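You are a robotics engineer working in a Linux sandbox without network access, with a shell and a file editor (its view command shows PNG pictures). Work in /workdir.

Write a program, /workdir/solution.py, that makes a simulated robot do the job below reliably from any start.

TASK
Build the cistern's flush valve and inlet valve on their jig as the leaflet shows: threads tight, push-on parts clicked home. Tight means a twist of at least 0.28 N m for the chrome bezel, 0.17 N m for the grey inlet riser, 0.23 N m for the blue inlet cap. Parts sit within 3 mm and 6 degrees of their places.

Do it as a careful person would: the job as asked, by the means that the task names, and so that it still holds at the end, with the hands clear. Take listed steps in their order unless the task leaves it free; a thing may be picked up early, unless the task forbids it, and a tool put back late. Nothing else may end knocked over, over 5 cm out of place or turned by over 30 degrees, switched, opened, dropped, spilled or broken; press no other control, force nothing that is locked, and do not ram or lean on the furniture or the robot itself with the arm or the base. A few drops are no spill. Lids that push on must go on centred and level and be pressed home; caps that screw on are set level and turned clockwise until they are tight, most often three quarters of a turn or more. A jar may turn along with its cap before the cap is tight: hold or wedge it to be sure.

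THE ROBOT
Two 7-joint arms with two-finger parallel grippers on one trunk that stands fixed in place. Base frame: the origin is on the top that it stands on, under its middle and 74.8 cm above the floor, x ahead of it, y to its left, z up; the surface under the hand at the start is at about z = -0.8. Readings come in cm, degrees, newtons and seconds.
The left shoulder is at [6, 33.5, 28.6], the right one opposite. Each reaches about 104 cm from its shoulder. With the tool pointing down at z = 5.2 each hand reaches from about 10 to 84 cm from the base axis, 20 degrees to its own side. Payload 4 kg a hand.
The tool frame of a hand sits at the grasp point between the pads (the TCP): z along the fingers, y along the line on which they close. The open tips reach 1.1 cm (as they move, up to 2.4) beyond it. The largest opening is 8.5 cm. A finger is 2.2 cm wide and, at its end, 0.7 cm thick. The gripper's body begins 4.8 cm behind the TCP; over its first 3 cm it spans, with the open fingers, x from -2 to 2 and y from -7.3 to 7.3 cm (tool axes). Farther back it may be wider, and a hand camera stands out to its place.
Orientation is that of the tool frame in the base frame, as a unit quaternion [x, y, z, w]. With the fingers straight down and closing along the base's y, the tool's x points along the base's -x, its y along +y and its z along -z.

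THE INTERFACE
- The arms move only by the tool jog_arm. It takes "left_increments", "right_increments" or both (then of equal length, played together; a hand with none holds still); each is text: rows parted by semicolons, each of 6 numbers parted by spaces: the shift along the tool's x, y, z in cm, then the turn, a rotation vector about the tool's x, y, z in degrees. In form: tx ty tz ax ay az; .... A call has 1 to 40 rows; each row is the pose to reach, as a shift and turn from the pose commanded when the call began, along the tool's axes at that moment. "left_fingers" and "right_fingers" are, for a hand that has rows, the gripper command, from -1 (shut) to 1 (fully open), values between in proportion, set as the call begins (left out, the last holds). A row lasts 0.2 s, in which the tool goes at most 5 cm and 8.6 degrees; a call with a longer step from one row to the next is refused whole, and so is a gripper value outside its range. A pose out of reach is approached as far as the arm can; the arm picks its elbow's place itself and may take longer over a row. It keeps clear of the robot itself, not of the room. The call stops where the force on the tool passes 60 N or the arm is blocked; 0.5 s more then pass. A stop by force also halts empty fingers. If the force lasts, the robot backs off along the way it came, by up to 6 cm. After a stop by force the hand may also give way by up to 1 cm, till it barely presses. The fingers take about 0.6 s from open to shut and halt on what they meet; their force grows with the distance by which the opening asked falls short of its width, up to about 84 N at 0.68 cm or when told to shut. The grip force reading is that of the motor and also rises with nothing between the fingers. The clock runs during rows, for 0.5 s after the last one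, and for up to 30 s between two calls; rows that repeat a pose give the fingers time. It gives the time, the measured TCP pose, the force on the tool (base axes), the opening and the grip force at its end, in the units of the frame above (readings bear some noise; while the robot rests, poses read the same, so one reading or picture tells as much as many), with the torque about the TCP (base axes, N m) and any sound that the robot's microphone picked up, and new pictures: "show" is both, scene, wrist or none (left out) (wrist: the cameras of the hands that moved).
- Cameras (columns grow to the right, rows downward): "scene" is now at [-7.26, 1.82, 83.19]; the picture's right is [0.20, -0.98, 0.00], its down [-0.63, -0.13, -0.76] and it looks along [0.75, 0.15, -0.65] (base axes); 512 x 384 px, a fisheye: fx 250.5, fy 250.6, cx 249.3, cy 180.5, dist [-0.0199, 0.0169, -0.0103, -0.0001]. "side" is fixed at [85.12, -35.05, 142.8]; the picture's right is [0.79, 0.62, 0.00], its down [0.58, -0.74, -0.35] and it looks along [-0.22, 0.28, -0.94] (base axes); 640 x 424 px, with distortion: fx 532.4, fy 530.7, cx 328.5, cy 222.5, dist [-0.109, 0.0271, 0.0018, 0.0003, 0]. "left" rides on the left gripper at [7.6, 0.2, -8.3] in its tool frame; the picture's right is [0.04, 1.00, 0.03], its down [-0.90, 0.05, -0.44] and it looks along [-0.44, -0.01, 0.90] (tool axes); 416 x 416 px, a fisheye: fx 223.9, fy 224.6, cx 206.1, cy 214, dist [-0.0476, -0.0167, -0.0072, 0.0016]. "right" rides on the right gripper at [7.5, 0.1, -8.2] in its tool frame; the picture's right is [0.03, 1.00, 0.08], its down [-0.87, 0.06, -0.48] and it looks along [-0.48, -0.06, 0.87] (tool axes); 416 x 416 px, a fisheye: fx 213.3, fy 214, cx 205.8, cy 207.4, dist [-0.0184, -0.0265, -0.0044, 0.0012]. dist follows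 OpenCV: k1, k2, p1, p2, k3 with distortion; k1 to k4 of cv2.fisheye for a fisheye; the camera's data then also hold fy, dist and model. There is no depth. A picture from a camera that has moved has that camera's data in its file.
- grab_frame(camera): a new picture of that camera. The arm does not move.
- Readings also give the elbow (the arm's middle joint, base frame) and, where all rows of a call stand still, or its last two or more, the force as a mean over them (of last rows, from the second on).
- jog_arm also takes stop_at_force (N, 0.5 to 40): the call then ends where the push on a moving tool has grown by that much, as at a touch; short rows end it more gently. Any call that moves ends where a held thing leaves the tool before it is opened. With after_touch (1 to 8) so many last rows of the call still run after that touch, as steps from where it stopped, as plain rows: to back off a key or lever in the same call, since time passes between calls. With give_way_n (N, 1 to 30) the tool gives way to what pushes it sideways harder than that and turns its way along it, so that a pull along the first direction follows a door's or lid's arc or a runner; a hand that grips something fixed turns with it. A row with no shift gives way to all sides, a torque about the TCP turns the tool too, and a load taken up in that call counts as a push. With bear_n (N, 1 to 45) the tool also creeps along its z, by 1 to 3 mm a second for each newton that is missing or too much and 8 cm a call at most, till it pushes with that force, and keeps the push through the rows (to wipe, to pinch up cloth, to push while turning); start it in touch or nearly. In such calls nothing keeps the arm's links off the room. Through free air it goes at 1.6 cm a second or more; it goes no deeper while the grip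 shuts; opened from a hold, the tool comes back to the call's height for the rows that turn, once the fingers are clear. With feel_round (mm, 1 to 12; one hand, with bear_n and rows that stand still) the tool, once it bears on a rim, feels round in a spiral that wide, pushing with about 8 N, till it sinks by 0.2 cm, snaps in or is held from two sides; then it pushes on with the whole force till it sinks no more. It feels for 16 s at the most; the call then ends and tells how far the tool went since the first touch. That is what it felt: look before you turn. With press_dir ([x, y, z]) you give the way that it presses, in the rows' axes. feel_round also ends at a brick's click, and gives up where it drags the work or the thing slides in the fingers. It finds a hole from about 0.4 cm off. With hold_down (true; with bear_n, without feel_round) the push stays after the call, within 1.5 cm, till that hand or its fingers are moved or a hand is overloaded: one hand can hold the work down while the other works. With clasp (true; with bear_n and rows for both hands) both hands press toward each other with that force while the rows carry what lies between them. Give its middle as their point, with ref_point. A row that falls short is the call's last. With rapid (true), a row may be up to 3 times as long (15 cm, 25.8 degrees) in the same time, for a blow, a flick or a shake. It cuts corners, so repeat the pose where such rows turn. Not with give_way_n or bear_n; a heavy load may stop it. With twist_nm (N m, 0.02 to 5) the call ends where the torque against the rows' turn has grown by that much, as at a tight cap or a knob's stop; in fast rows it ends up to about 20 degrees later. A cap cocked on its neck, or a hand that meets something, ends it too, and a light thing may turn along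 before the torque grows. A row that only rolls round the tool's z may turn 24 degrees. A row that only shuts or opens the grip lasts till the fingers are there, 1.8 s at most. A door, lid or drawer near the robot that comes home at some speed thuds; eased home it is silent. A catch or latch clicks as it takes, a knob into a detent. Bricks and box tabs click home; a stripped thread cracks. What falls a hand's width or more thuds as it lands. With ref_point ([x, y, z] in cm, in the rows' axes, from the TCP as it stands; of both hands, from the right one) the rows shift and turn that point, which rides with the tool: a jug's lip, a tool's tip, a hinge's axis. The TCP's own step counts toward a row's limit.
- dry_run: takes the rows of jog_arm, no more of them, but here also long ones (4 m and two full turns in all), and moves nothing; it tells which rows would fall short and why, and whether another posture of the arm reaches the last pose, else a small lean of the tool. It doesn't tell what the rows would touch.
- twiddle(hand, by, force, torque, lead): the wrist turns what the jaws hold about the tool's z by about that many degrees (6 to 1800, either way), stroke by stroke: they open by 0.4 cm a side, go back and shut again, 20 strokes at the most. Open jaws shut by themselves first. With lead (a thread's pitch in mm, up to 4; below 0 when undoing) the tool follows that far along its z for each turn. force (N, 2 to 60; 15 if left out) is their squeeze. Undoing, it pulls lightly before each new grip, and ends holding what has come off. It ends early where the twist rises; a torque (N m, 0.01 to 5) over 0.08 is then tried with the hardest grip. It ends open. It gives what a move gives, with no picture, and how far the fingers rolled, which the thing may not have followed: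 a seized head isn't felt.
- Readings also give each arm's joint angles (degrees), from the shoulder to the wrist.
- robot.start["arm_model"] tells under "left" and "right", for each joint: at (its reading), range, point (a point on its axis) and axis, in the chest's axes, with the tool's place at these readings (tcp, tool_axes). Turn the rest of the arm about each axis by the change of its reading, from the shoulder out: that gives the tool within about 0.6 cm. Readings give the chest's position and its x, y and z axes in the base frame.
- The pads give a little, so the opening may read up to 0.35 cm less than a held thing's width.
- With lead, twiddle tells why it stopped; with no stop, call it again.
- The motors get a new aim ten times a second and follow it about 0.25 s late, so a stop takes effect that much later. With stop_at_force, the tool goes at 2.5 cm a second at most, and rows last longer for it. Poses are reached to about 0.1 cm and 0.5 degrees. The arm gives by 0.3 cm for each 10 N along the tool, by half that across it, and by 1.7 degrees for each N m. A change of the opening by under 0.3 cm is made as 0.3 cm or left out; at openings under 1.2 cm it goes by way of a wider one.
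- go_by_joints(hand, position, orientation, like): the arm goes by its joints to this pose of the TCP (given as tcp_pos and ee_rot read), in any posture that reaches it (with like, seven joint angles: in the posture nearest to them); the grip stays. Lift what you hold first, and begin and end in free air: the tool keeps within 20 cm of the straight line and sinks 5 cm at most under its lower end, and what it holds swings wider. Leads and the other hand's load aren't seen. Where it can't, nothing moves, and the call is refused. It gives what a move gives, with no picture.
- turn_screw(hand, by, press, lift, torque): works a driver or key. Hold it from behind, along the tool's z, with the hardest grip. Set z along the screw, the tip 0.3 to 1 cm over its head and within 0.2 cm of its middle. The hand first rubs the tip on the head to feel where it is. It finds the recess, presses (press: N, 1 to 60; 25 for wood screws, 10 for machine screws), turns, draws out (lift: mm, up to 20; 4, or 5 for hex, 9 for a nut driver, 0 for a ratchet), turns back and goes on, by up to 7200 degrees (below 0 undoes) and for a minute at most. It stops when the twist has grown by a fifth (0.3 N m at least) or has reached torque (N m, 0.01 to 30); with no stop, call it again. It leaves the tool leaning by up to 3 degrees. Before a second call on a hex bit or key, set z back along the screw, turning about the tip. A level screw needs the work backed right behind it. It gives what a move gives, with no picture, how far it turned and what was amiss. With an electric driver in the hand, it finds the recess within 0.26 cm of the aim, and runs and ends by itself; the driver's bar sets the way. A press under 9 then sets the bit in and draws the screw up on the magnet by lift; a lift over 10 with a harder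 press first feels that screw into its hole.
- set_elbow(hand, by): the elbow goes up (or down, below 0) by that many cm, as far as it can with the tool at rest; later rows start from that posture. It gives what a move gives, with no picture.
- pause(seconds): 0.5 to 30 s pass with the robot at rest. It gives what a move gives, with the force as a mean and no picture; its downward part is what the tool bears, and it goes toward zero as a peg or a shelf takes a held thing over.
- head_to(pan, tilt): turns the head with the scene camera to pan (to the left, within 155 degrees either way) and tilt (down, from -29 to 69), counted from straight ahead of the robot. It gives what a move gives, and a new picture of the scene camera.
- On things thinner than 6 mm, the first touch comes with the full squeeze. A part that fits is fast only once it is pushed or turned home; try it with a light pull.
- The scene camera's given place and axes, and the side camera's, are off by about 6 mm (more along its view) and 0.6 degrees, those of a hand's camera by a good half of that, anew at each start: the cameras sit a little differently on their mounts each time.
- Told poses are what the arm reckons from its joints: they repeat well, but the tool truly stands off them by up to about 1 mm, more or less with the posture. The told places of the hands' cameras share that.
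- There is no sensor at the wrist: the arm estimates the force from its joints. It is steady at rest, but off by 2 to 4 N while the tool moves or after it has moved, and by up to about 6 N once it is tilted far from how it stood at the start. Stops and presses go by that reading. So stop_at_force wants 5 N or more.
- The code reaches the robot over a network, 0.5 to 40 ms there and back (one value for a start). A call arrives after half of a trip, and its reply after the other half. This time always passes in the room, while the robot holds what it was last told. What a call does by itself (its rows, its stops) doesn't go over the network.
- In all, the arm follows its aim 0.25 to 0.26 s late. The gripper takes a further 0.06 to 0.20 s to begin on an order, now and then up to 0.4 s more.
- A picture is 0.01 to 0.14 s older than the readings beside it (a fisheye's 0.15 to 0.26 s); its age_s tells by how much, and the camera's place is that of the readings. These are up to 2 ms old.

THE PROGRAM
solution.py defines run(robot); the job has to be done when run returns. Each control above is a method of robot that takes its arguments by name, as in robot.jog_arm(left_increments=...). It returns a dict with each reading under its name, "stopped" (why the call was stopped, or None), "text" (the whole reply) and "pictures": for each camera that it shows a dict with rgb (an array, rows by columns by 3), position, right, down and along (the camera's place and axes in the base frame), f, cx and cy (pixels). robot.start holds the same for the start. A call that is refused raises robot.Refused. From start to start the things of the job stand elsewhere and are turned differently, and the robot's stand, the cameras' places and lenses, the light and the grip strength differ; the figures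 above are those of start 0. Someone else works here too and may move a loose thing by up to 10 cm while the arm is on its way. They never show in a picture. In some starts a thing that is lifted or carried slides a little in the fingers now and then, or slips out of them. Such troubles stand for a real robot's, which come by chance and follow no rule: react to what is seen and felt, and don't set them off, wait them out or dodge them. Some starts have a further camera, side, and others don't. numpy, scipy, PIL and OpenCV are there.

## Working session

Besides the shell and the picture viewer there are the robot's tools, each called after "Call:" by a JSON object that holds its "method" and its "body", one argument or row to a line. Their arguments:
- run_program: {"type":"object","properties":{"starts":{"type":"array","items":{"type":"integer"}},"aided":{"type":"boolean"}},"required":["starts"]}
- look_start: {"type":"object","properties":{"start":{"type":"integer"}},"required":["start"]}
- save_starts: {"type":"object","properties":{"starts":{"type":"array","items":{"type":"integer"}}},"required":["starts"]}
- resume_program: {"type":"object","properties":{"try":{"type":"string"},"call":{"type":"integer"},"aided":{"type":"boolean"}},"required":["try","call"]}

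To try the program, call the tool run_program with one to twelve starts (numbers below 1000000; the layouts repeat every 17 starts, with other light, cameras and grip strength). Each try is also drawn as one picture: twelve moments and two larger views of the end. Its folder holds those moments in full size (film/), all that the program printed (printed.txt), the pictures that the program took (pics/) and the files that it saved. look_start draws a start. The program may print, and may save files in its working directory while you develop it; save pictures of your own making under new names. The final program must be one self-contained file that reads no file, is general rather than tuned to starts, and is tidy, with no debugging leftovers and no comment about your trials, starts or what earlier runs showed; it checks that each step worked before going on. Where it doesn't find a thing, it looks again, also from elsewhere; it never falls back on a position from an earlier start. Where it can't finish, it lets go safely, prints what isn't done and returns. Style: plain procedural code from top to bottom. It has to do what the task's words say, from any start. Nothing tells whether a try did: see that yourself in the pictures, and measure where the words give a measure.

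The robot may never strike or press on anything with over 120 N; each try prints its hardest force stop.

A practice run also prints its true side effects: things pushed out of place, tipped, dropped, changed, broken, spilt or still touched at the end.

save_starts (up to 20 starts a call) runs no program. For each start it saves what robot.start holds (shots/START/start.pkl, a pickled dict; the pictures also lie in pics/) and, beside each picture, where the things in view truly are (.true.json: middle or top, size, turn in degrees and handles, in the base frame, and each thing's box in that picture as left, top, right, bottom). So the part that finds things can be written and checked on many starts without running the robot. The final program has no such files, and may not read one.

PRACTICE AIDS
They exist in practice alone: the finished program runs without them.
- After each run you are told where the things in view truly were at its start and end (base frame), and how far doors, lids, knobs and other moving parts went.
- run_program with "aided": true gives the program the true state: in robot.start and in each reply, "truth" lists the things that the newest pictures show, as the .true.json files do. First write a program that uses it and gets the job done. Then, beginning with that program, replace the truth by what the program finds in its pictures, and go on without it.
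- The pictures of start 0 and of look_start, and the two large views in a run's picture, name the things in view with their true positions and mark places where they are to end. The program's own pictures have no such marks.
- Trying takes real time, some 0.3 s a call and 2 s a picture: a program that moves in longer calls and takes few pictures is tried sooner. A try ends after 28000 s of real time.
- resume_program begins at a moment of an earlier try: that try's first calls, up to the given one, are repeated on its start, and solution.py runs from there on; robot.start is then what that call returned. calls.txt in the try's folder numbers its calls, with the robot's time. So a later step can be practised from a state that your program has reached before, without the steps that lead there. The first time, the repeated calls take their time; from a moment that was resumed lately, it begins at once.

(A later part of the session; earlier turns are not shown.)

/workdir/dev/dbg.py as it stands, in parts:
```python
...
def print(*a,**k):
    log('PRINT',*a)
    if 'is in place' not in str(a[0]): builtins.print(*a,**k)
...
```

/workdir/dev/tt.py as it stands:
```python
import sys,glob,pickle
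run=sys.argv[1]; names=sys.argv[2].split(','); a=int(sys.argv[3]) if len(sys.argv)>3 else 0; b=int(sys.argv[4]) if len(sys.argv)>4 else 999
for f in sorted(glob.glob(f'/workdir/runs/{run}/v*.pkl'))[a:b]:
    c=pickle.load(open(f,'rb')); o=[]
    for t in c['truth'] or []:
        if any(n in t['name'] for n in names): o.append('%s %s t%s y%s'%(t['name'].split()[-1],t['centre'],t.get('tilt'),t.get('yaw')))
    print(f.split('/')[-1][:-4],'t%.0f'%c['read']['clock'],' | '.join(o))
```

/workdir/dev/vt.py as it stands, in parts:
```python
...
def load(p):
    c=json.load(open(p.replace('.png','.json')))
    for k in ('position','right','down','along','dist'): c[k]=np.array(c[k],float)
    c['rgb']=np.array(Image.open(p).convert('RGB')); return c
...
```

```bash
cd /workdir/runs; n=$(grep -n " home riser" 026_start3/log.txt | head -1 | cut -d: -f1); sed -n "$((n-2)),$((n+42))p" 026_start3/log.txt | cut -c1-150 | sed 's/<fasten<fas[a-z]*//; s/<fasten//g'; python3 /workdir/dev/tt.py 026_start3 riser | tail -32 | head -14
```

```text
 load riser [ 0.04  0.04 12.81] moved [-0.03  0.01  0.  ] [ 0.12  0.08 -0.  ] score 0.47
  TRUTH riser [33.7, -12.1, 11.4] tilt 1 yaw -40.0 [4.9, 18.0] h5.28 err [ 0.15 -0.    0.04]
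 home riser [ 0.05  0.03 -0.  ] score 0.57
   glide<insert<put_in t1094 r [ 33.83 -12.09  16.14] d[0.09 0.09 1.7 ] F [-0.2 -0.4  1.9] Tz0.09 w 2.05 80.1 e[ 4  2 -1]  
   glide<insert<put_in t1095 r [ 33.82 -12.08  16.16] d[0.08 0.1  1.72] F [-0.2 -0.4  2. ] Tz0.08 w 2.05 79.9 e[3 3 1]  
   creep<<genexpr><insert t1096 r [ 33.8  -12.1   16.02] d[0.06 0.08 1.58] F [-0.5 -0.8  2.3] Tz0.10 w 2.05 80.0 e[1 1 2]  
   creep<<genexpr><insert t1096 r [ 33.81 -12.11  15.88] d[0.07 0.07 1.44] F [-0.4 -0.9  1.8] Tz0.12 w 2.05 80.1 e[2 0 3]  
   creep<<genexpr><insert t1097 r [ 33.83 -12.11  15.72] d[0.09 0.07 1.28] F [-0.5 -1.1  2.1] Tz-0.01 w 2.05 80.3 e[4 0 2]  
   creep<<genexpr><insert t1098 r [ 33.85 -12.12  15.67] d[0.12 0.04 1.23] F [-0.7 -1.5  3.8] Tz0.10 w 2.05 80.6 e[ 6 -1 12]  
   creep<<genexpr><insert t1099 r [ 33.83 -12.12  15.39] d[0.1  0.04 0.95] F [-0.4 -1.4  2.2] Tz0.14 w 2.05 80.4 e[ 4 -1 -1]  
   creep<<genexpr><insert t1099 r [ 33.83 -12.16  15.29] d[0.12 0.01 0.85] F [-0.4 -1.2  2. ] Tz0.14 w 2.05 79.9 e[ 4 -5  4]  
   creep<<genexpr><insert t1100 r [ 33.81 -12.17  15.12] d[0.07 0.01 0.68] F [ 0.1 -0.8  2.6] Tz0.14 w 2.05 80.2 e[ 2 -6  2]  
   creep<<genexpr><insert t1101 r [ 33.81 -12.13  14.99] d[0.1  0.01 0.55] F [ 1.3 -3.   2.8] Tz-0.06 w 2.05 81.0 e[ 2 -2  4]  
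   creep<<genexpr><insert t1102 r [ 33.82 -12.14  14.98] d[0.09 0.02 0.54] F [-0.3 -2.2  7.8] Tz-0.04 w 2.05 79.9 e[ 3 -3 18]  
   back_off<put_in<build_in t1102 r [ 33.81 -12.13  14.98] d[0.1  0.01 0.54] F [ 1.1 -3.4  3.3] Tz-0.04 w 2.05 80.2 e[ 2 -2  0]  
   set_fingers<release<put_in t1103 r [ 33.79 -12.09  14.97]  F [ 0.1 -0.8  2.7] Tz-0.11 w 3.81 0.2 e[-2  4 -1]  
   release<put_in<build_in t1104 r [ 33.74 -12.12  19.58]  F [ 0.2 -1.4 -0.2] Tz0.19 w 3.81 0.2 e[-7  1 10]  
   set_fingers<put_in<build_i t1106 r [ 33.76 -12.11  19.49]  F [ 0.6 -1.1  0.5] Tz0.00 w 8.51 0.0 e[-5  2  1]  
   wait<look<put_in<build_in< t1107 r [ 33.76 -12.11  19.49]  F [ 0.6 -1.1  0.5] Tz-0.01 w 8.51 0.0 e[-5  2  1]  
 at_home riser [ 0.09 -0.04  0.02] [-0.15 -0.67 57.  ] score 0.51
  TRUTH riser [33.8, -12.2, 8.7] tilt 0 yaw -40.0 [2.2, 15.2] h2.55 err [ 0.09 -0.08 -0.53]
   back_off<draw_back<put_in t1108 r [ 33.76 -12.11  19.49]  F [ 0.6 -1.   0.4] Tz0.01 w 8.51 0.1 e[-5  2  0]  
   set_fingers<go_over<screw< t1109 r [ 33.76 -12.11  19.49]  F [ 0.6 -1.1  0.4] Tz0.00 w 8.51 0.1 e[0 0 0]  
   go_joints<route<travel<go_ t1110 r [ 33.75 -12.15  20.58]  F [-1.1 -0.5 -0.2] Tz-0.06 w 8.51 0.2 e[-7  1 -3]  
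   wait<look<go_over<screw<fa t1111 r [ 33.76 -12.14  20.57]  F [-1.  -0.5 -0.2] Tz-0.06 w 8.51 0.1 e[-6  2 -4]  
 home riser [ 0.1  -0.07  0.  ] score 0.54
   glide<screw t1112 r [ 33.85 -12.21  14.7 ]  F [-1.  -0.6  1.7] Tz0.19 w 2.97 0.1 e[-6  2 -2]  
   go_joints<screw t1113 r [ 33.85 -12.21  14.74]  F [-1.  -0.6  1.6] Tz0.19 w 2.97 0.1 e[-6  2  2]  
   set_fingers<screw<f t1114 r [ 33.82 -12.19  14.75]  F [-2.1  0.4  2. ] Tz0.15 w 2.05 79.6 e[-9  4  3]  
   screw t1115 r [ 33.82 -12.19  14.75]  F [-7.3 -1.9 27.3] Tz0.18 w 2.05 79.8 e[ -9   4 113]  
   go_joints<screw t1116 r [ 33.83 -12.18  14.74]  F [-9.3 -3.7 28.8] Tz0.16 w 2.05 80.4 e[ -8   5 112]  
   go_joints<screw t1117 r [ 33.82 -12.18  14.74]  F [-7.  -3.  25.5] Tz0.01 w 2.05 79.8 e[ -9   5 112]  
   go_joints<screw t1119 r [ 33.83 -12.18  14.73]  F [-10.   -3.   31.3] Tz0.09 w 2.05 80.5 e[ -8   5 111]  
   go_joints<screw t1120 r [ 33.82 -12.18  14.73]  F [-6.9 -1.5 24.4] Tz0.04 w 2.05 80.1 e[ -9   5 111]  
   go_joints<screw t1121 r [ 33.83 -12.18  14.72]  F [-9.2 -2.6 28.6] Tz0.23 w 2.05 79.8 e[ -8   5 110]  
   go_joints<screw t1122 r [ 33.83 -12.19  14.72]  F [-8.3 -2.2 28.8] Tz-0.02 w 2.05 79.9 e[ -8   4 110]  
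   go_joints<screw t1124 r [ 33.83 -12.18  14.71]  F [-9.7 -1.3 30.9] Tz0.11 w 2.05 79.6 e[ -8   5 109]  
   go_joints<screw t1125 r [ 33.83 -12.19  14.7 ]  F [-8.8 -2.7 28.2] Tz0.05 w 2.05 79.5 e[ -8   4 108]  
   go_joints<screw t1126 r [ 33.84 -12.18  14.7 ]  F [-11.3  -3.1  32.8] Tz-0.04 w 2.05 79.8 e[ -7   5 108]  
   go_joints<screw t1127 r [ 33.82 -12.18  14.69]  F [-8.2 -3.  25.8] Tz0.06 w 2.05 80.1 e[ -9   5 107]  
   go_joints<screw t1128 r [ 33.83 -12.18  14.69]  F [-7.7 -3.5 27.5] Tz0.10 w 2.05 80.3 e[ -8   5 107]  
   go_joints<screw t1130 r [ 33.83 -12.18  14.68]  F [-9.1 -4.1 28.4] Tz0.01 w 2.05 79.5 e[ -8   5 106]  
   go_joints<screw t1131 r [ 33.82 -12.18  14.68]  F [-7.3 -1.9 28.1] Tz0.01 w 2.05 79.3 e[ -9   5 106]  
   go_joints<screw t1132 r [ 33.83 -12.17  14.67]  F [-9.7 -4.8 27.9] Tz0.18 w 2.05 79.6 e[ -8   6 105]  
   go_joints<screw t1133 r [ 33.83 -12.18  14.66]  F [-11.2  -3.4  26.4] Tz0.05 w 2.05 79.5 e[ -8   5 104]  
v062_pick-diaphragm t1668 riser [33.8, -12.2, 8.2] t0 y90.0
v063_setdown-diaphragm t1672 riser [33.8, -12.2, 8.2] t0 y90.0
v064_pick-diaphragm t1683 riser [33.8, -12.2, 8.2] t0 y90.0
v065_pick-diaphragm t1688 riser [33.8, -12.2, 8.2] t0 y90.0
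v066_setdown-diaphragm t1693 riser [33.8, -12.2, 8.2] t0 y90.0
v067_pick-diaphragm t1705 riser [33.8, -12.2, 8.2] t0 y90.0
v068_pick-diaphragm t1710 riser [33.8, -12.2, 8.2] t0 y90.0
v069_setdown-diaphragm t1715 riser [33.8, -12.2, 8.2] t0 y90.0
v070_pick-diaphragm t1726 riser [33.8, -12.2, 8.2] t0 y90.0
v071_pick-diaphragm t1731 riser [33.8, -12.2, 8.2] t0 y90.0
v072_setdown-diaphragm t1736 riser [33.8, -12.2, 8.2] t0 y90.0
v073_pick-diaphragm t1747 riser [33.8, -12.2, 8.2] t0 y90.0
v074_closeups-diaphragm t1766 riser [33.8, -12.2, 8.2] t0 y90.0
v075_closeups-diaphragm t1775 riser [33.8, -12.2, 8.2] t0 y90.0
```

```bash
cd /workdir/runs; python3 -c "
import pickle,glob
c=pickle.load(open(sorted(glob.glob('029_start5/v*.pkl'))[75],'rb'))
for h in ('left','right'): print(c['world']['arms'][h]['sense'], c['world']['arms'][h]['range'][6])
"; grep -v "^   " 029_start14/log.txt | sed -n '/DONE ring/,$p' | cut -c1-190 | head -70; python3 /workdir/dev/tt.py 029_start14 button 62
```

```text
[-1.  1.  1.  1.  1.  1.  1.] [-175.  175.]
[ 1.  1. -1.  1. -1.  1. -1.] [-175.  175.]
DONE ring ['snap'] t900
PRINT The ring is in place.
 sight button [ 0.1  -0.04 -0.  ] [0. 0. 1.] score 0.73
  TRUTH button [37.3, -0.9, 1.7] tilt 0 yaw -136.0 [-0.8, 4.2] h0.09 err [ 0.13 -0.   -0.09]
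 load button [-0.01 -0.01  6.44] moved [ 0.01 -0.01  0.  ] [ 0.    0.02 -0.  ] score 0.57
  TRUTH button [37.3, -0.9, 1.7] tilt 1 yaw -136.0 [-0.8, 4.2] h0.09 err [ 0.14  0.01 -0.09]
PRINT At the button: the button slipped out of the fingers.
 at_home button NO
  TRUTH button [42.2, 2.1, 0.2] tilt 90 yaw 121.0 [-0.8, 1.2] h-1.44 
 sight button [-0.08 -0.04 -0.  ] [0.86 0.51 0.  ] score 0.54
  TRUTH button [42.2, 2.1, 0.2] tilt 90 yaw 121.0 [-0.8, 1.2] h-1.44 err [-0.09 -0.06 -0.06]
 load button [-2.63 -0.    4.04] moved [-0.04 -0.   -0.  ] [0.   0.   0.01] score 0.48
  TRUTH button [42.2, 2.0, 0.2] tilt 90 yaw 121.0 [-0.8, 1.2] h-1.44 err [-0.09 -0.01 -0.04]
PRINT At the button: the button slipped out of the fingers.
PRINT At the button: there is no clear way for the left arm.
PRINT At the button: there is no clear way for the left arm.
PRINT At the button: there is no clear way for the left arm.
PRINT At the button: there is no clear way for the left arm.
PRINT At the button: there is no clear way for the left arm.
PRINT At the button: there is no clear way for the left arm.
PRINT Stopped: no way was found to deal with the button. Not done: button, riser, cup, filter, diaphragm, cap.
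v062_goover-ring t883 button [37.3, -0.9, 1.7] t0 y-136.0 | button [44.1, -7.5, 17.0] t0 y-31.0
v063_done-ring t900 button [37.3, -0.9, 1.7] t0 y-136.0 | button [44.2, -7.5, 16.8] t0 y-31.0
v064_pick-button t908 button [37.3, -0.9, 1.7] t0 y-136.0 | button [44.2, -7.5, 16.8] t0 y-31.0
v065_pick-button t915 button [37.3, -0.9, 1.7] t1 y-136.0 | button [44.2, -7.5, 16.8] t0 y-31.0
v066_closeups-button t935 button [42.2, 2.1, 0.2] t90 y121.0 | button [44.2, -7.5, 16.8] t0 y-31.0
v067_closeups-button t947 button [42.2, 2.1, 0.2] t90 y121.0 | button [44.2, -7.5, 16.8] t0 y-31.0
v068_closeups-button t962 button [42.2, 2.1, 0.2] t90 y121.0 | button [44.2, -7.5, 16.8] t0 y-31.0
v069_pick-button t977 button [42.2, 2.1, 0.2] t90 y121.0 | button [44.2, -7.5, 16.8] t0 y-31.0
v070_pick-button t982 button [42.2, 2.0, 0.2] t90 y121.0 | button [44.2, -7.5, 16.8] t0 y-31.0
```

```bash
cd /workdir/runs; n=$(grep -n "DONE ring" 029_start14/log.txt | head -1 | cut -d: -f1); sed -n "$((n+6)),\$p" 029_start14/log.txt | cut -c1-170 | sed 's/<fasten<fas[a-z]*//; s/<fasten//g' | grep -v "clo t\|close_ups"
```

```text
   wait<look<pick<build_in<pe t908 r [37.32 -0.87 13.15]  F [ 0.3 -0.4  0.1] Tz-0.03 w 3.77 0.1 e[-1  0  3]  
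 sight button [ 0.1  -0.04 -0.  ] [0. 0. 1.] score 0.73
  TRUTH button [37.3, -0.9, 1.7] tilt 0 yaw -136.0 [-0.8, 4.2] h0.09 err [ 0.13 -0.   -0.09]
   glide<pick<build_in t910 r [37.42 -0.88 11.11]  F [-0.7 -0.7  0.2] Tz-0.22 w 3.77 0.0 e[-1  2 -1]  
   glide<lower<pick t912 r [37.47 -0.86  5.62]  F [-1.3  0.2  0.6] Tz0.02 w 3.77 0.2 e[4 4 0]  
   set_fingers<pick<build_in< t914 r [37.46 -0.87  5.59]  F [-1.  0.  1.] Tz-0.14 w 1.97 63.2 e[ 3  3 -3]  
   wait<look<pick<build_in<pe t915 r [37.46 -0.87  5.59]  F [-1.  -0.1  0.9] Tz-0.14 w 1.97 63.4 e[ 3  3 -3]  
 load button [-0.01 -0.01  6.44] moved [ 0.01 -0.01  0.  ] [ 0.    0.02 -0.  ] score 0.57
  TRUTH button [37.3, -0.9, 1.7] tilt 1 yaw -136.0 [-0.8, 4.2] h0.09 err [ 0.14  0.01 -0.09]
   pick<build_in<persist t916 r [37.45 -0.92 13.14]  F [-0.3 -0.1 -2.9] Tz-0.31 w 1.97 63.5 e[ 2 -2  2]  
   go_joints<route<travel<put t918 r [38.13 -0.11 19.98] d[-6.08  7.4  -0.03] F [-0.6  0.4 -0.5] Tz-0.12 w 0.93 0.1 e[0 0 0] the held thing left the tool; the commanded p
PRINT At the button: the button slipped out of the fingers.
   set_fingers<release<free_h t919 r [38.05 -0.31 19.57]  F [-1.2  0.7 -1. ] Tz-0.07 w 2.84 0.1 e[ -8 -20 -41]  
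   release<free_hand<recover t920 r [38.04 -0.33 20.11]  F [-1.1  0.6 -2.7] Tz-0.21 w 2.84 0.1 e[ -9 -22 -37]  
   set_fingers<look_around<fi t921 l [42.42 23.16 66.05]  F [-0.2 -0.9 -2.4] Tz0.12 w 8.47 0.1 e[ 4  3 -2]  
   set_fingers<look_around<fi t922 r [38.03 -0.33 20.08]  F [-1.   0.7 -2.6] Tz-0.21 w 8.53 0.1 e[-10 -22 -40]  
   go_joints<route<park<trave t924 r [38.01 -0.42 30.06]  F [ 0.   1.  -1.8] Tz-0.16 w 8.53 0.1 e[ 2 -5  6]  
   go_joints<route<park<trave t926 r [ 42.4  -23.24  66.11]  F [-0.1  1.3 -2. ] Tz-0.27 w 8.53 0.1 e[ 2 -8  4]  
 at_home button NO
  TRUTH button [42.2, 2.1, 0.2] tilt 90 yaw 121.0 [-0.8, 1.2] h-1.44 
   set_fingers<pick<transfer< t967 l [ 32.67 -11.44  17.19]  F [-2.2 -0.4 -2.2] Tz-0.13 w 3.8 0.0 e[2 2 2]  
   go_joints<route<travel<pic t968 l [ 32.71 -11.52  24.06]  F [-2.  -0.4 -3.3] Tz-0.27 w 3.8 0.1 e[ 0 -4  6]  
   go_joints<route<travel<pic t971 l [38.15 -2.44 21.18]  F [-1.3  0.7 -1.8] Tz-0.15 w 3.8 0.1 e[0 2 0]  
   go_joints<route<travel<pic t974 l [43.97  3.21 24.01]  F [0.1 1.4 0.2] Tz0.10 w 3.8 0.0 e[7 4 1]  
   go_joints<route<travel<pic t976 l [43.87  3.16  6.85]  F [-1.4  1.7  1.3] Tz0.13 w 3.8 0.0 e[-3 -1 -7]  
   wait<look<pick<transfer<pu t977 l [43.89  3.15  6.89]  F [-0.4  1.3  1.6] Tz0.08 w 3.8 0.1 e[-1 -2 -3]  
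 sight button [-0.08 -0.04 -0.  ] [0.86 0.51 0.  ] score 0.54
  TRUTH button [42.2, 2.1, 0.2] tilt 90 yaw 121.0 [-0.8, 1.2] h-1.44 err [-0.09 -0.06 -0.06]
   glide<pick<transfer t978 l [43.87  3.04  4.98]  F [-1.2  2.2  1. ] Tz0.00 w 3.8 0.1 e[ 2 -2  7]  
   glide<lower<pick t980 l [43.83  3.01  1.96]  F [-0.2  1.7  1.7] Tz-0.05 w 3.8 0.1 e[-2 -5  1]  
   set_fingers<pick<transfer< t981 l [43.83  3.01  1.97]  F [-0.2  1.7  2. ] Tz-0.04 w 1.97 57.0 e[-2 -5  2]  
   wait<look<pick<transfer<pu t982 l [43.83  3.01  1.97]  F [-0.2  1.7  2.1] Tz-0.05 w 1.97 56.7 e[-2 -5  2]  
 load button [-2.63 -0.    4.04] moved [-0.04 -0.   -0.  ] [0.   0.   0.01] score 0.48
  TRUTH button [42.2, 2.0, 0.2] tilt 90 yaw 121.0 [-0.8, 1.2] h-1.44 err [-0.09 -0.01 -0.04]
   pick<transfer<put_aside t983 l [43.84  3.06  6.96]  F [-1.5  2.7 -0.8] Tz0.09 w 1.97 56.9 e[-1  0  5]  
   go_joints<route<travel<set t986 l [43.87  3.06 30.01]  F [ 0.5  1.3 -0.6] Tz-0.20 w 1.97 56.8 e[ 1 -4  1]  
   go_joints<route<travel<set t991 l [30.88 -8.2  32.45]  F [-0.6  2.7  2.1] Tz0.01 w 1.97 56.9 e[-4  1  4]  
   go_joints<route<travel<set t996 l [21.46 -8.24 30.02]  F [0.2 0.8 2.2] Tz-0.02 w 1.97 56.8 e[-2  1  2]  
   go_joints<route<travel<set t1001 l [33.39  6.91 11.36]  F [-0.8 -0.9 -0.3] Tz-0.01 w 1.97 57.4 e[-1  3  2]  
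   go_joints<route<travel<set t1004 l [40.45  2.15  8.54]  F [-0.7  0.3  0.4] Tz-0.06 w 1.97 56.6 e[ 3 -2 -1]  
   go_joints<route<travel<set t1008 l [21.48 -8.27 10.6 ]  F [0.5 1.9 1.6] Tz-0.23 w 0.99 0.0 e[0 0 0] the held thing left the tool; the commanded pose is now the measure
PRINT At the button: the button slipped out of the fingers.
   set_fingers<release<free_h t1009 l [21.48 -8.27 10.6 ]  F [0.4 1.8 1.6] Tz-0.23 w 2.81 0.0 e[0 0 0]  
   release<free_hand<recover t1010 l [21.46 -8.24 11.09]  F [0.3 1.1 2.2] Tz-0.40 w 2.81 0.1 e[-2  3 -1]  
   set_fingers<look_around<fi t1011 l [21.46 -8.25 11.09]  F [0.3 1.2 2.1] Tz-0.40 w 8.53 0.1 e[-2  2 -1]  
   set_fingers<look_around<fi t1012 r [ 42.41 -23.2   66.09]  F [-0.3  1.5 -2. ] Tz-0.31 w 8.53 0.0 e[ 3 -4  2]  
PRINT At the button: there is no clear way for the left arm.
   set_fingers<look_around<fi t1014 l [21.46 -8.25 11.09]  F [0.3 1.2 2.2] Tz-0.40 w 8.53 0.1 e[-2  2 -1]  
   set_fingers<look_around<fi t1015 r [ 42.41 -23.2   66.09]  F [-0.4  1.4 -2. ] Tz-0.31 w 8.53 0.1 e[ 3 -4  2]  
PRINT At the button: there is no clear way for the left arm.
   set_fingers<look_around<fi t1016 l [21.46 -8.25 11.09]  F [0.3 1.2 2.2] Tz-0.40 w 8.53 0.0 e[-2  2 -1]  
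   set_fingers<look_around<fi t1017 r [ 42.41 -23.2   66.09]  F [-0.2  1.4 -2. ] Tz-0.31 w 8.53 0.1 e[ 3 -4  2]  
PRINT At the button: there is no clear way for the left arm.
   set_fingers<look_around<fi t1019 l [21.46 -8.25 11.09]  F [0.3 1.2 2.2] Tz-0.40 w 8.53 0.1 e[-2  2 -1]  
   set_fingers<look_around<fi t1020 r [ 42.41 -23.2   66.09]  F [-0.2  1.3 -2. ] Tz-0.28 w 8.53 0.0 e[ 3 -4  2]  
PRINT At the button: there is no clear way for the left arm.
   set_fingers<look_around<fi t1022 l [21.46 -8.25 11.09]  F [0.4 1.2 2.1] Tz-0.39 w 8.53 0.1 e[-2  2 -1]  
   set_fingers<look_around<fi t1022 r [ 42.41 -23.2   66.09]  F [-0.3  1.6 -1.9] Tz-0.30 w 8.53 0.1 e[ 3 -4  2]  
PRINT At the button: there is no clear way for the left arm.
   set_fingers<look_around<fi t1024 l [21.46 -8.25 11.09]  F [0.4 1.2 2.2] Tz-0.41 w 8.53 0.0 e[-2  2 -1]  
   set_fingers<look_around<fi t1025 r [ 42.41 -23.2   66.09]  F [-0.4  1.3 -2. ] Tz-0.30 w 8.53 0.2 e[ 3 -4  2]  
PRINT At the button: there is no clear way for the left arm.
PRINT Stopped: no way was found to deal with the button. Not done: button, riser, cup, filter, diaphragm, cap.
   go_joints<route<park<stand t1030 l [39.92  2.26  8.67]  F [-1.   0.2 -0.5] Tz0.13 w 8.53 0.1 e[ 4 -4  1]  
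   go_joints<route<park<stand t1033 l [32.83  6.83 11.52]  F [-0.6  0.3  0.8] Tz-0.18 w 8.53 0.1 e[-1  2  5]  
   go_joints<route<park<stand t1036 l [21.56 -8.3  29.97]  F [-0.4  1.9  1.2] Tz0.11 w 8.53 0.1 e[ 8 -1 -3]  
   go_joints<route<park<stand t1040 l [34.28 -1.88 46.53]  F [-0.7  1.7  1.1] Tz-0.14 w 8.53 0.1 e[ 1  4 -4]  
   go_joints<route<park<stand t1044 l [42.36 23.14 66.11]  F [-1.5 -1.7 -0.4] Tz0.00 w 8.53 0.1 e[-2  1  4]  
```

```bash
cd /workdir/runs; ls 029_start14 | grep -v pkl; tail -5 029_start14/printed.txt; grep -H "slipped out" */printed.txt */log.txt 2>/dev/null | sort -u | cut -c1-120; for r in 02[5-9]*; do echo $r $(grep -c "^ load" $r/log.txt); done
```

```text
calls.txt
film
film.png
log.txt
pics
printed.txt
solution.py
At the button: there is no clear way for the left arm.
At the button: there is no clear way for the left arm.
At the button: there is no clear way for the left arm.
At the button: there is no clear way for the left arm.
Stopped: no way was found to deal with the button. Not done: button, riser, cup, filter, diaphragm, cap.
019_start1/log.txt:TROUBLE the part slipped out of the fingers
019_start1/printed.txt:TROUBLE seat the part slipped out of the fingers
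029_start14/log.txt:PRINT At the button: the button slipped out of the fingers.
029_start14/printed.txt:At the button: the button slipped out of the fingers.
025_start3 0
026_start3 29
027_start1 27
027_start14 22
027_start4 8
027_start5 33
028_start1 0
029_start1 6
029_start14 22
029_start4 18
029_start5 26
```

```bash
cd /workdir/runs; n=$(grep -n "DONE seat" 029_start1/log.txt | head -1 | cut -d: -f1); sed -n "$((n)),\$p" 029_start1/log.txt | cut -c1-150 | grep -v "clo t\|close_ups\|ove t\|overview" | head -60; python3 /workdir/dev/tt.py 029_start1 seal 20 | head -20
```

```text
DONE seat ['snap'] t311
PRINT The seat is in place.
   set_fingers<pick<transfer< t313 r [ 42.38 -23.14  66.08]  F [ 0.1 -1.3 -1.3] Tz0.33 w 5.51 0.0 e[-1 -1  2]  
   go_joints<route<park<trave t315 l [47.45  4.16 38.33]  F [ 0.2 -1.5  1.6] Tz-0.03 w 3.53 0.0 e[-4  5  3]  
   go_joints<route<park<trave t318 l [42.35 23.18 66.08]  F [ 0.1 -3.1  0.9] Tz0.23 w 3.53 0.0 e[-4  3  3]  
   go_joints<route<travel<pic t320 r [35.41 -1.3  53.93]  F [-0.5 -0.9 -0.5] Tz-0.02 w 5.51 0.0 e[-3  4 -3]  
   go_joints<route<travel<pic t322 r [13.76 11.74 42.  ]  F [-0.5 -1.4 -1.1] Tz0.12 w 5.51 0.0 e[-5  0  0]  
   go_joints<route<travel<pic t325 r [16.43 26.51  5.35]  F [-0.3 -0.9  0.1] Tz-0.03 w 5.51 0.1 e[ 4 -1  2]  
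   wait<look<pick<transfer<pu t326 r [16.42 26.51  5.36]  F [-0.4 -1.1 -0.1] Tz-0.02 w 5.51 0.0 e[ 3 -1  3]  
 sight seal [-0.07  0.02  0.01] [0. 0. 1.] score 0.86
  TRUTH seal [16.2, 26.5, -0.4] tilt None yaw None -0.1 h0.12 err [-0.05 -0.   -0.1 ]
   glide<pick<transfer t327 r [16.31 26.54  3.31]  F [-0.8 -1.6 -0.8] Tz-0.08 w 5.51 0.1 e[-2  1 -3]  
   glide<lower<pick t328 r [16.34 26.56  1.69]  F [-2.1 -1.   0.1] Tz0.15 w 5.51 0.0 e[1 3 1]  
   set_fingers<pick<transfer< t330 r [16.32 26.58  1.77]  F [-1.1 -0.1  1.5] Tz0.06 w 3.43 1.0 e[-1  5  9]  
   wait<look<pick<transfer<pu t331 r [16.32 26.58  1.76]  F [-1.1 -0.1  1.6] Tz0.07 w 3.43 0.8 e[-1  5  8]  
 load seal [0.45 0.02 2.55] moved [-0.05  0.02 -0.  ] [ 0.06  0.   -0.02] score 0.69
  TRUTH seal [16.2, 26.6, -0.4] tilt None yaw None -0.1 h0.12 err [-0.11 -0.07 -0.09]
   pick<transfer<put_aside t332 r [16.34 26.51  5.31]  F [-1.7 -0.7 -1.9] Tz-0.06 w 3.43 0.3 e[ 1 -2 -3]  
   go_joints<route<travel<set t333 r [16.34 26.53 12.02]  F [-1.8 -1.5 -1.7] Tz-0.15 w 3.43 0.3 e[-2 -4  2]  
   go_joints<route<travel<set t337 r [14.04  5.2  11.98]  F [-0.3 -1.5 -1.2] Tz0.03 w 3.43 0.1 e[-1 -2 -2]  
   go_joints<route<travel<set t338 r [14.07  5.18  9.27]  F [-1.1 -1.1 -1.1] Tz0.07 w 3.43 0.2 e[ 2 -4 -2]  
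   glide<set_down<transfer t339 r [14.03  5.18  4.21]  F [-1.1 -1.6  0.2] Tz0.19 w 3.43 0.2 e[-2 -4 -8]  
   wait<look<set_down<transfe t340 r [14.06  5.22  4.29]  F [-1.1 -1.6  0.2] Tz0.18 w 3.43 0.1 e[1 0 0]  
 load seal [ 0.37 -0.02  2.55] moved [-0.08 -0.03 -0.  ] [ 0.04  0.   -0.01] score 0.51
  TRUTH seal [14.0, 5.0, 1.9] tilt None yaw None 2.6 h2.58 err [-0.03 -0.07  0.16]
   glide<set_down<transfer t341 r [14.06  5.26  2.99]  F [-1.6 -1.4  0. ] Tz0.09 w 3.43 0.0 e[-4 -2  2]  
   glide<lower<set_down t341 r [14.05  5.25  2.14]  F [-1.9 -0.8 -1.3] Tz0.16 w 3.43 0.4 e[-5 -3 -3]  
   set_fingers<release<set_do t343 r [14.05  5.24  2.13]  F [-2.  -0.7 -1.3] Tz0.16 w 5.51 0.0 e[-5 -4 -4]  
   release<set_down<transfer t344 r [14.08  5.3   9.22]  F [-0.5 -1.6 -1.9] Tz0.08 w 5.51 0.0 e[-2  2  5]  
   set_fingers<pick<build_in< t345 r [14.08  5.26  9.13]  F [-0.4 -1.7 -1.7] Tz0.11 w 5.51 0.0 e[-2 -2 -4]  
   go_joints<route<travel<pic t348 r [14.01  5.02  5.07]  F [-1.1 -1.  -1.2] Tz-0.04 w 5.51 0.3 e[ 1  2 -5]  
   wait<look<pick<build_in<pe t349 r [14.02  5.02  5.07]  F [-1.1 -1.  -1.2] Tz-0.04 w 5.51 0.0 e[ 2  2 -5]  
 sight seal [0.07 0.53 0.  ] [0. 0. 1.] score 0.03
  TRUTH seal [15.1, 5.2, 3.0] tilt None yaw None 3.4 h3.76 err [-1.03  0.33 -3.51]
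PRINT At the seal: the seal is not where it was.
   back_off<draw_back<recover t350 r [14.02  5.02  5.07]  F [-1.  -1.  -1.2] Tz-0.04 w 5.51 0.0 e[ 2  2 -5]  
   set_fingers<look_around<fi t351 l [42.38 23.14 66.06]  F [ 0.2 -3.1  0.8] Tz0.24 w 8.51 0.0 e[-1 -1  1]  
   go_joints<route<look_aroun t353 r [14.    4.97 17.17]  F [-0.7 -0.8 -1.7] Tz-0.01 w 5.51 0.0 e[-3 -2  1]  
   set_fingers<look_around<fi t354 r [14.    4.97 17.17]  F [-0.7 -1.  -1.8] Tz-0.01 w 8.51 0.0 e[-3 -2  1]  
 at_home seal NO
  TRUTH seal [7.1, 6.3, 18.7] tilt None yaw None 19.5 h20.57 
   set_fingers<look_around<fi t381 l [42.38 23.14 66.06]  F [ 0.2 -3.2  0.7] Tz0.27 w 8.51 0.1 e[-1 -1  1]  
   go_joints<route<look_aroun t382 r [19.47  5.73 17.17]  F [-0.9 -0.4 -1.8] Tz-0.01 w 8.51 0.0 e[ 3 -3  1]  
   set_fingers<look_around<fi t383 r [19.46  5.74 17.14]  F [-0.8 -0.3 -1.6] Tz-0.01 w 8.51 0.1 e[ 2 -2 -2]  
   go_joints<route<park<trave t387 r [40.68 -1.15 41.28]  F [-1.2 -0.4 -1. ] Tz0.06 w 8.51 0.0 e[ 3 -1  5]  
   go_joints<route<park<trave t391 r [ 42.4  -23.12  66.04]  F [ 0.3 -1.5 -0.8] Tz0.22 w 8.51 0.0 e[ 1  1 -2]  
   go_joints<route<park<trave t422 l [38.48 14.07 48.96]  F [-1.3 -2.2  1.6] Tz0.00 w 8.51 0.0 e[1 8 4]  
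   go_joints<route<park<trave t425 l [42.42 23.17 66.08]  F [ 0.5 -1.6  1.3] Tz0.09 w 8.51 0.0 e[3 2 3]  
PRINT At the seal: the seal is not to be seen.
   back_off<draw_back<recover t454 r [ 26.01 -10.04  34.  ]  F [ 0.1 -0.3 -1. ] Tz0.05 w 8.51 0.2 e[ 1 -4  0]  
   set_fingers<look_around<fi t455 l [42.42 23.16 66.08]  F [ 0.4 -1.6  1.5] Tz0.10 w 8.51 0.0 e[3 1 3]  
   set_fingers<look_around<fi t456 r [ 26.01 -10.04  34.  ]  F [ 0.1 -0.3 -1. ] Tz0.04 w 8.51 0.1 e[0 0 0]  
 at_home seal NO
  TRUTH seal [19.8, 2.8, 0.9] tilt None yaw None 2.6 h1.51 
   set_fingers<look_around<fi t490 l [42.42 23.16 66.08]  F [ 0.4 -1.6  1.3] Tz0.09 w 8.51 0.1 e[3 1 3]  
   go_joints<route<look_aroun t491 r [19.42  5.84 17.15]  F [-0.3 -2.  -1.7] Tz-0.23 w 8.51 0.1 e[ 1  4 -1]  
   set_fingers<look_around<fi t492 r [19.43  5.83 17.11]  F [-0.4 -2.  -1.5] Tz-0.23 w 8.51 0.0 e[ 2  3 -5]  
   go_joints<route<park<trave t496 r [40.67 -1.19 41.22]  F [-0.9 -0.5 -1.6] Tz-0.06 w 8.51 0.0 e[ 2 -7  2]  
   go_joints<route<park<trave t500 r [ 42.35 -23.17  66.11]  F [-0.2  0.  -2.4] Tz0.05 w 8.51 0.1 e[-4 -4  5]  
   go_joints<route<park<trave t531 l [38.45 14.04 48.96]  F [-0.7 -0.4  1.6] Tz0.02 w 8.51 0.1 e[ 0  4 -3]  
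v020_pick-gasket t235 seal [16.2, 26.5, -0.4] tNone yNone
v021_pick-gasket t241 seal [16.2, 26.5, -0.4] tNone yNone
v022_putin-gasket t250 seal [16.2, 26.5, -0.4] tNone yNone
v023_putin-gasket t261 seal [16.2, 26.5, -0.4] tNone yNone
v024_pick-seat t267 seal [16.2, 26.5, -0.4] tNone yNone
v025_pick-seat t274 seal [16.2, 26.5, -0.4] tNone yNone
v026_putin-seat t279 seal [16.2, 26.5, -0.4] tNone yNone
v027_putin-seat t299 seal [16.2, 26.5, -0.4] tNone yNone
v028_goover-seat t302 seal [16.2, 26.5, -0.4] tNone yNone
v029_done-seat t311 seal [16.2, 26.5, -0.4] tNone yNone
v030_pick-seal t326 seal [16.2, 26.5, -0.4] tNone yNone
v031_pick-seal t331 seal [16.2, 26.6, -0.4] tNone yNone
v032_setdown-seal t340 seal [14.0, 5.0, 1.9] tNone yNone
v033_pick-seal t349 seal [15.1, 5.2, 3.0] tNone yNone
v034_closeups-seal t362 seal [7.1, 6.3, 18.7] tNone yNone
v035_closeups-seal t371 seal [19.8, 2.8, 0.9] tNone yNone
v036_closeups-seal t380 seal [19.8, 2.8, 0.9] tNone yNone
v037_overview-seal t400 seal [19.8, 2.8, 0.9] tNone yNone
v038_overview-seal t405 seal [19.8, 2.8, 0.9] tNone yNone
v039_overview-seal t413 seal [19.8, 2.8, 0.9] tNone yNone
```

```bash
cd /workdir/dev; cat hv.py; export OMP_NUM_THREADS=1 OPENBLAS_NUM_THREADS=1; python3 hv.py 75 3 400 029_start1:31,32,33
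```

```text
# hv.py half ncols size run:idx ... crops round the finger tips
exec(open('/workdir/dev/off.py').read())
half,nc,size=map(int,sys.argv[1:4]); ims=[]
for a in sys.argv[4:]:
    run,ks=a.split(':')
    for k in ks.split(','):
        f=raw(run)[int(k)]; c=pickle.load(open(f,'rb')); world.update(c['world']); v=mk(c)
        u=project(v,(v['tcp']+2.5*v['tool'][:,2])[None])[0]; s=size/2/half; M=np.array([[s,0,size/2-s*u[0]],[0,s,size/2-s*u[1]]])
        ims.append(label(gam(cv2.warpAffine(v['rgb'],M,(size,size),flags=cv2.INTER_CUBIC),.6).copy(),run[9:]+' '+os.path.basename(f)[1:-4]))
tile(ims,nc,'/tmp/t.png')
```

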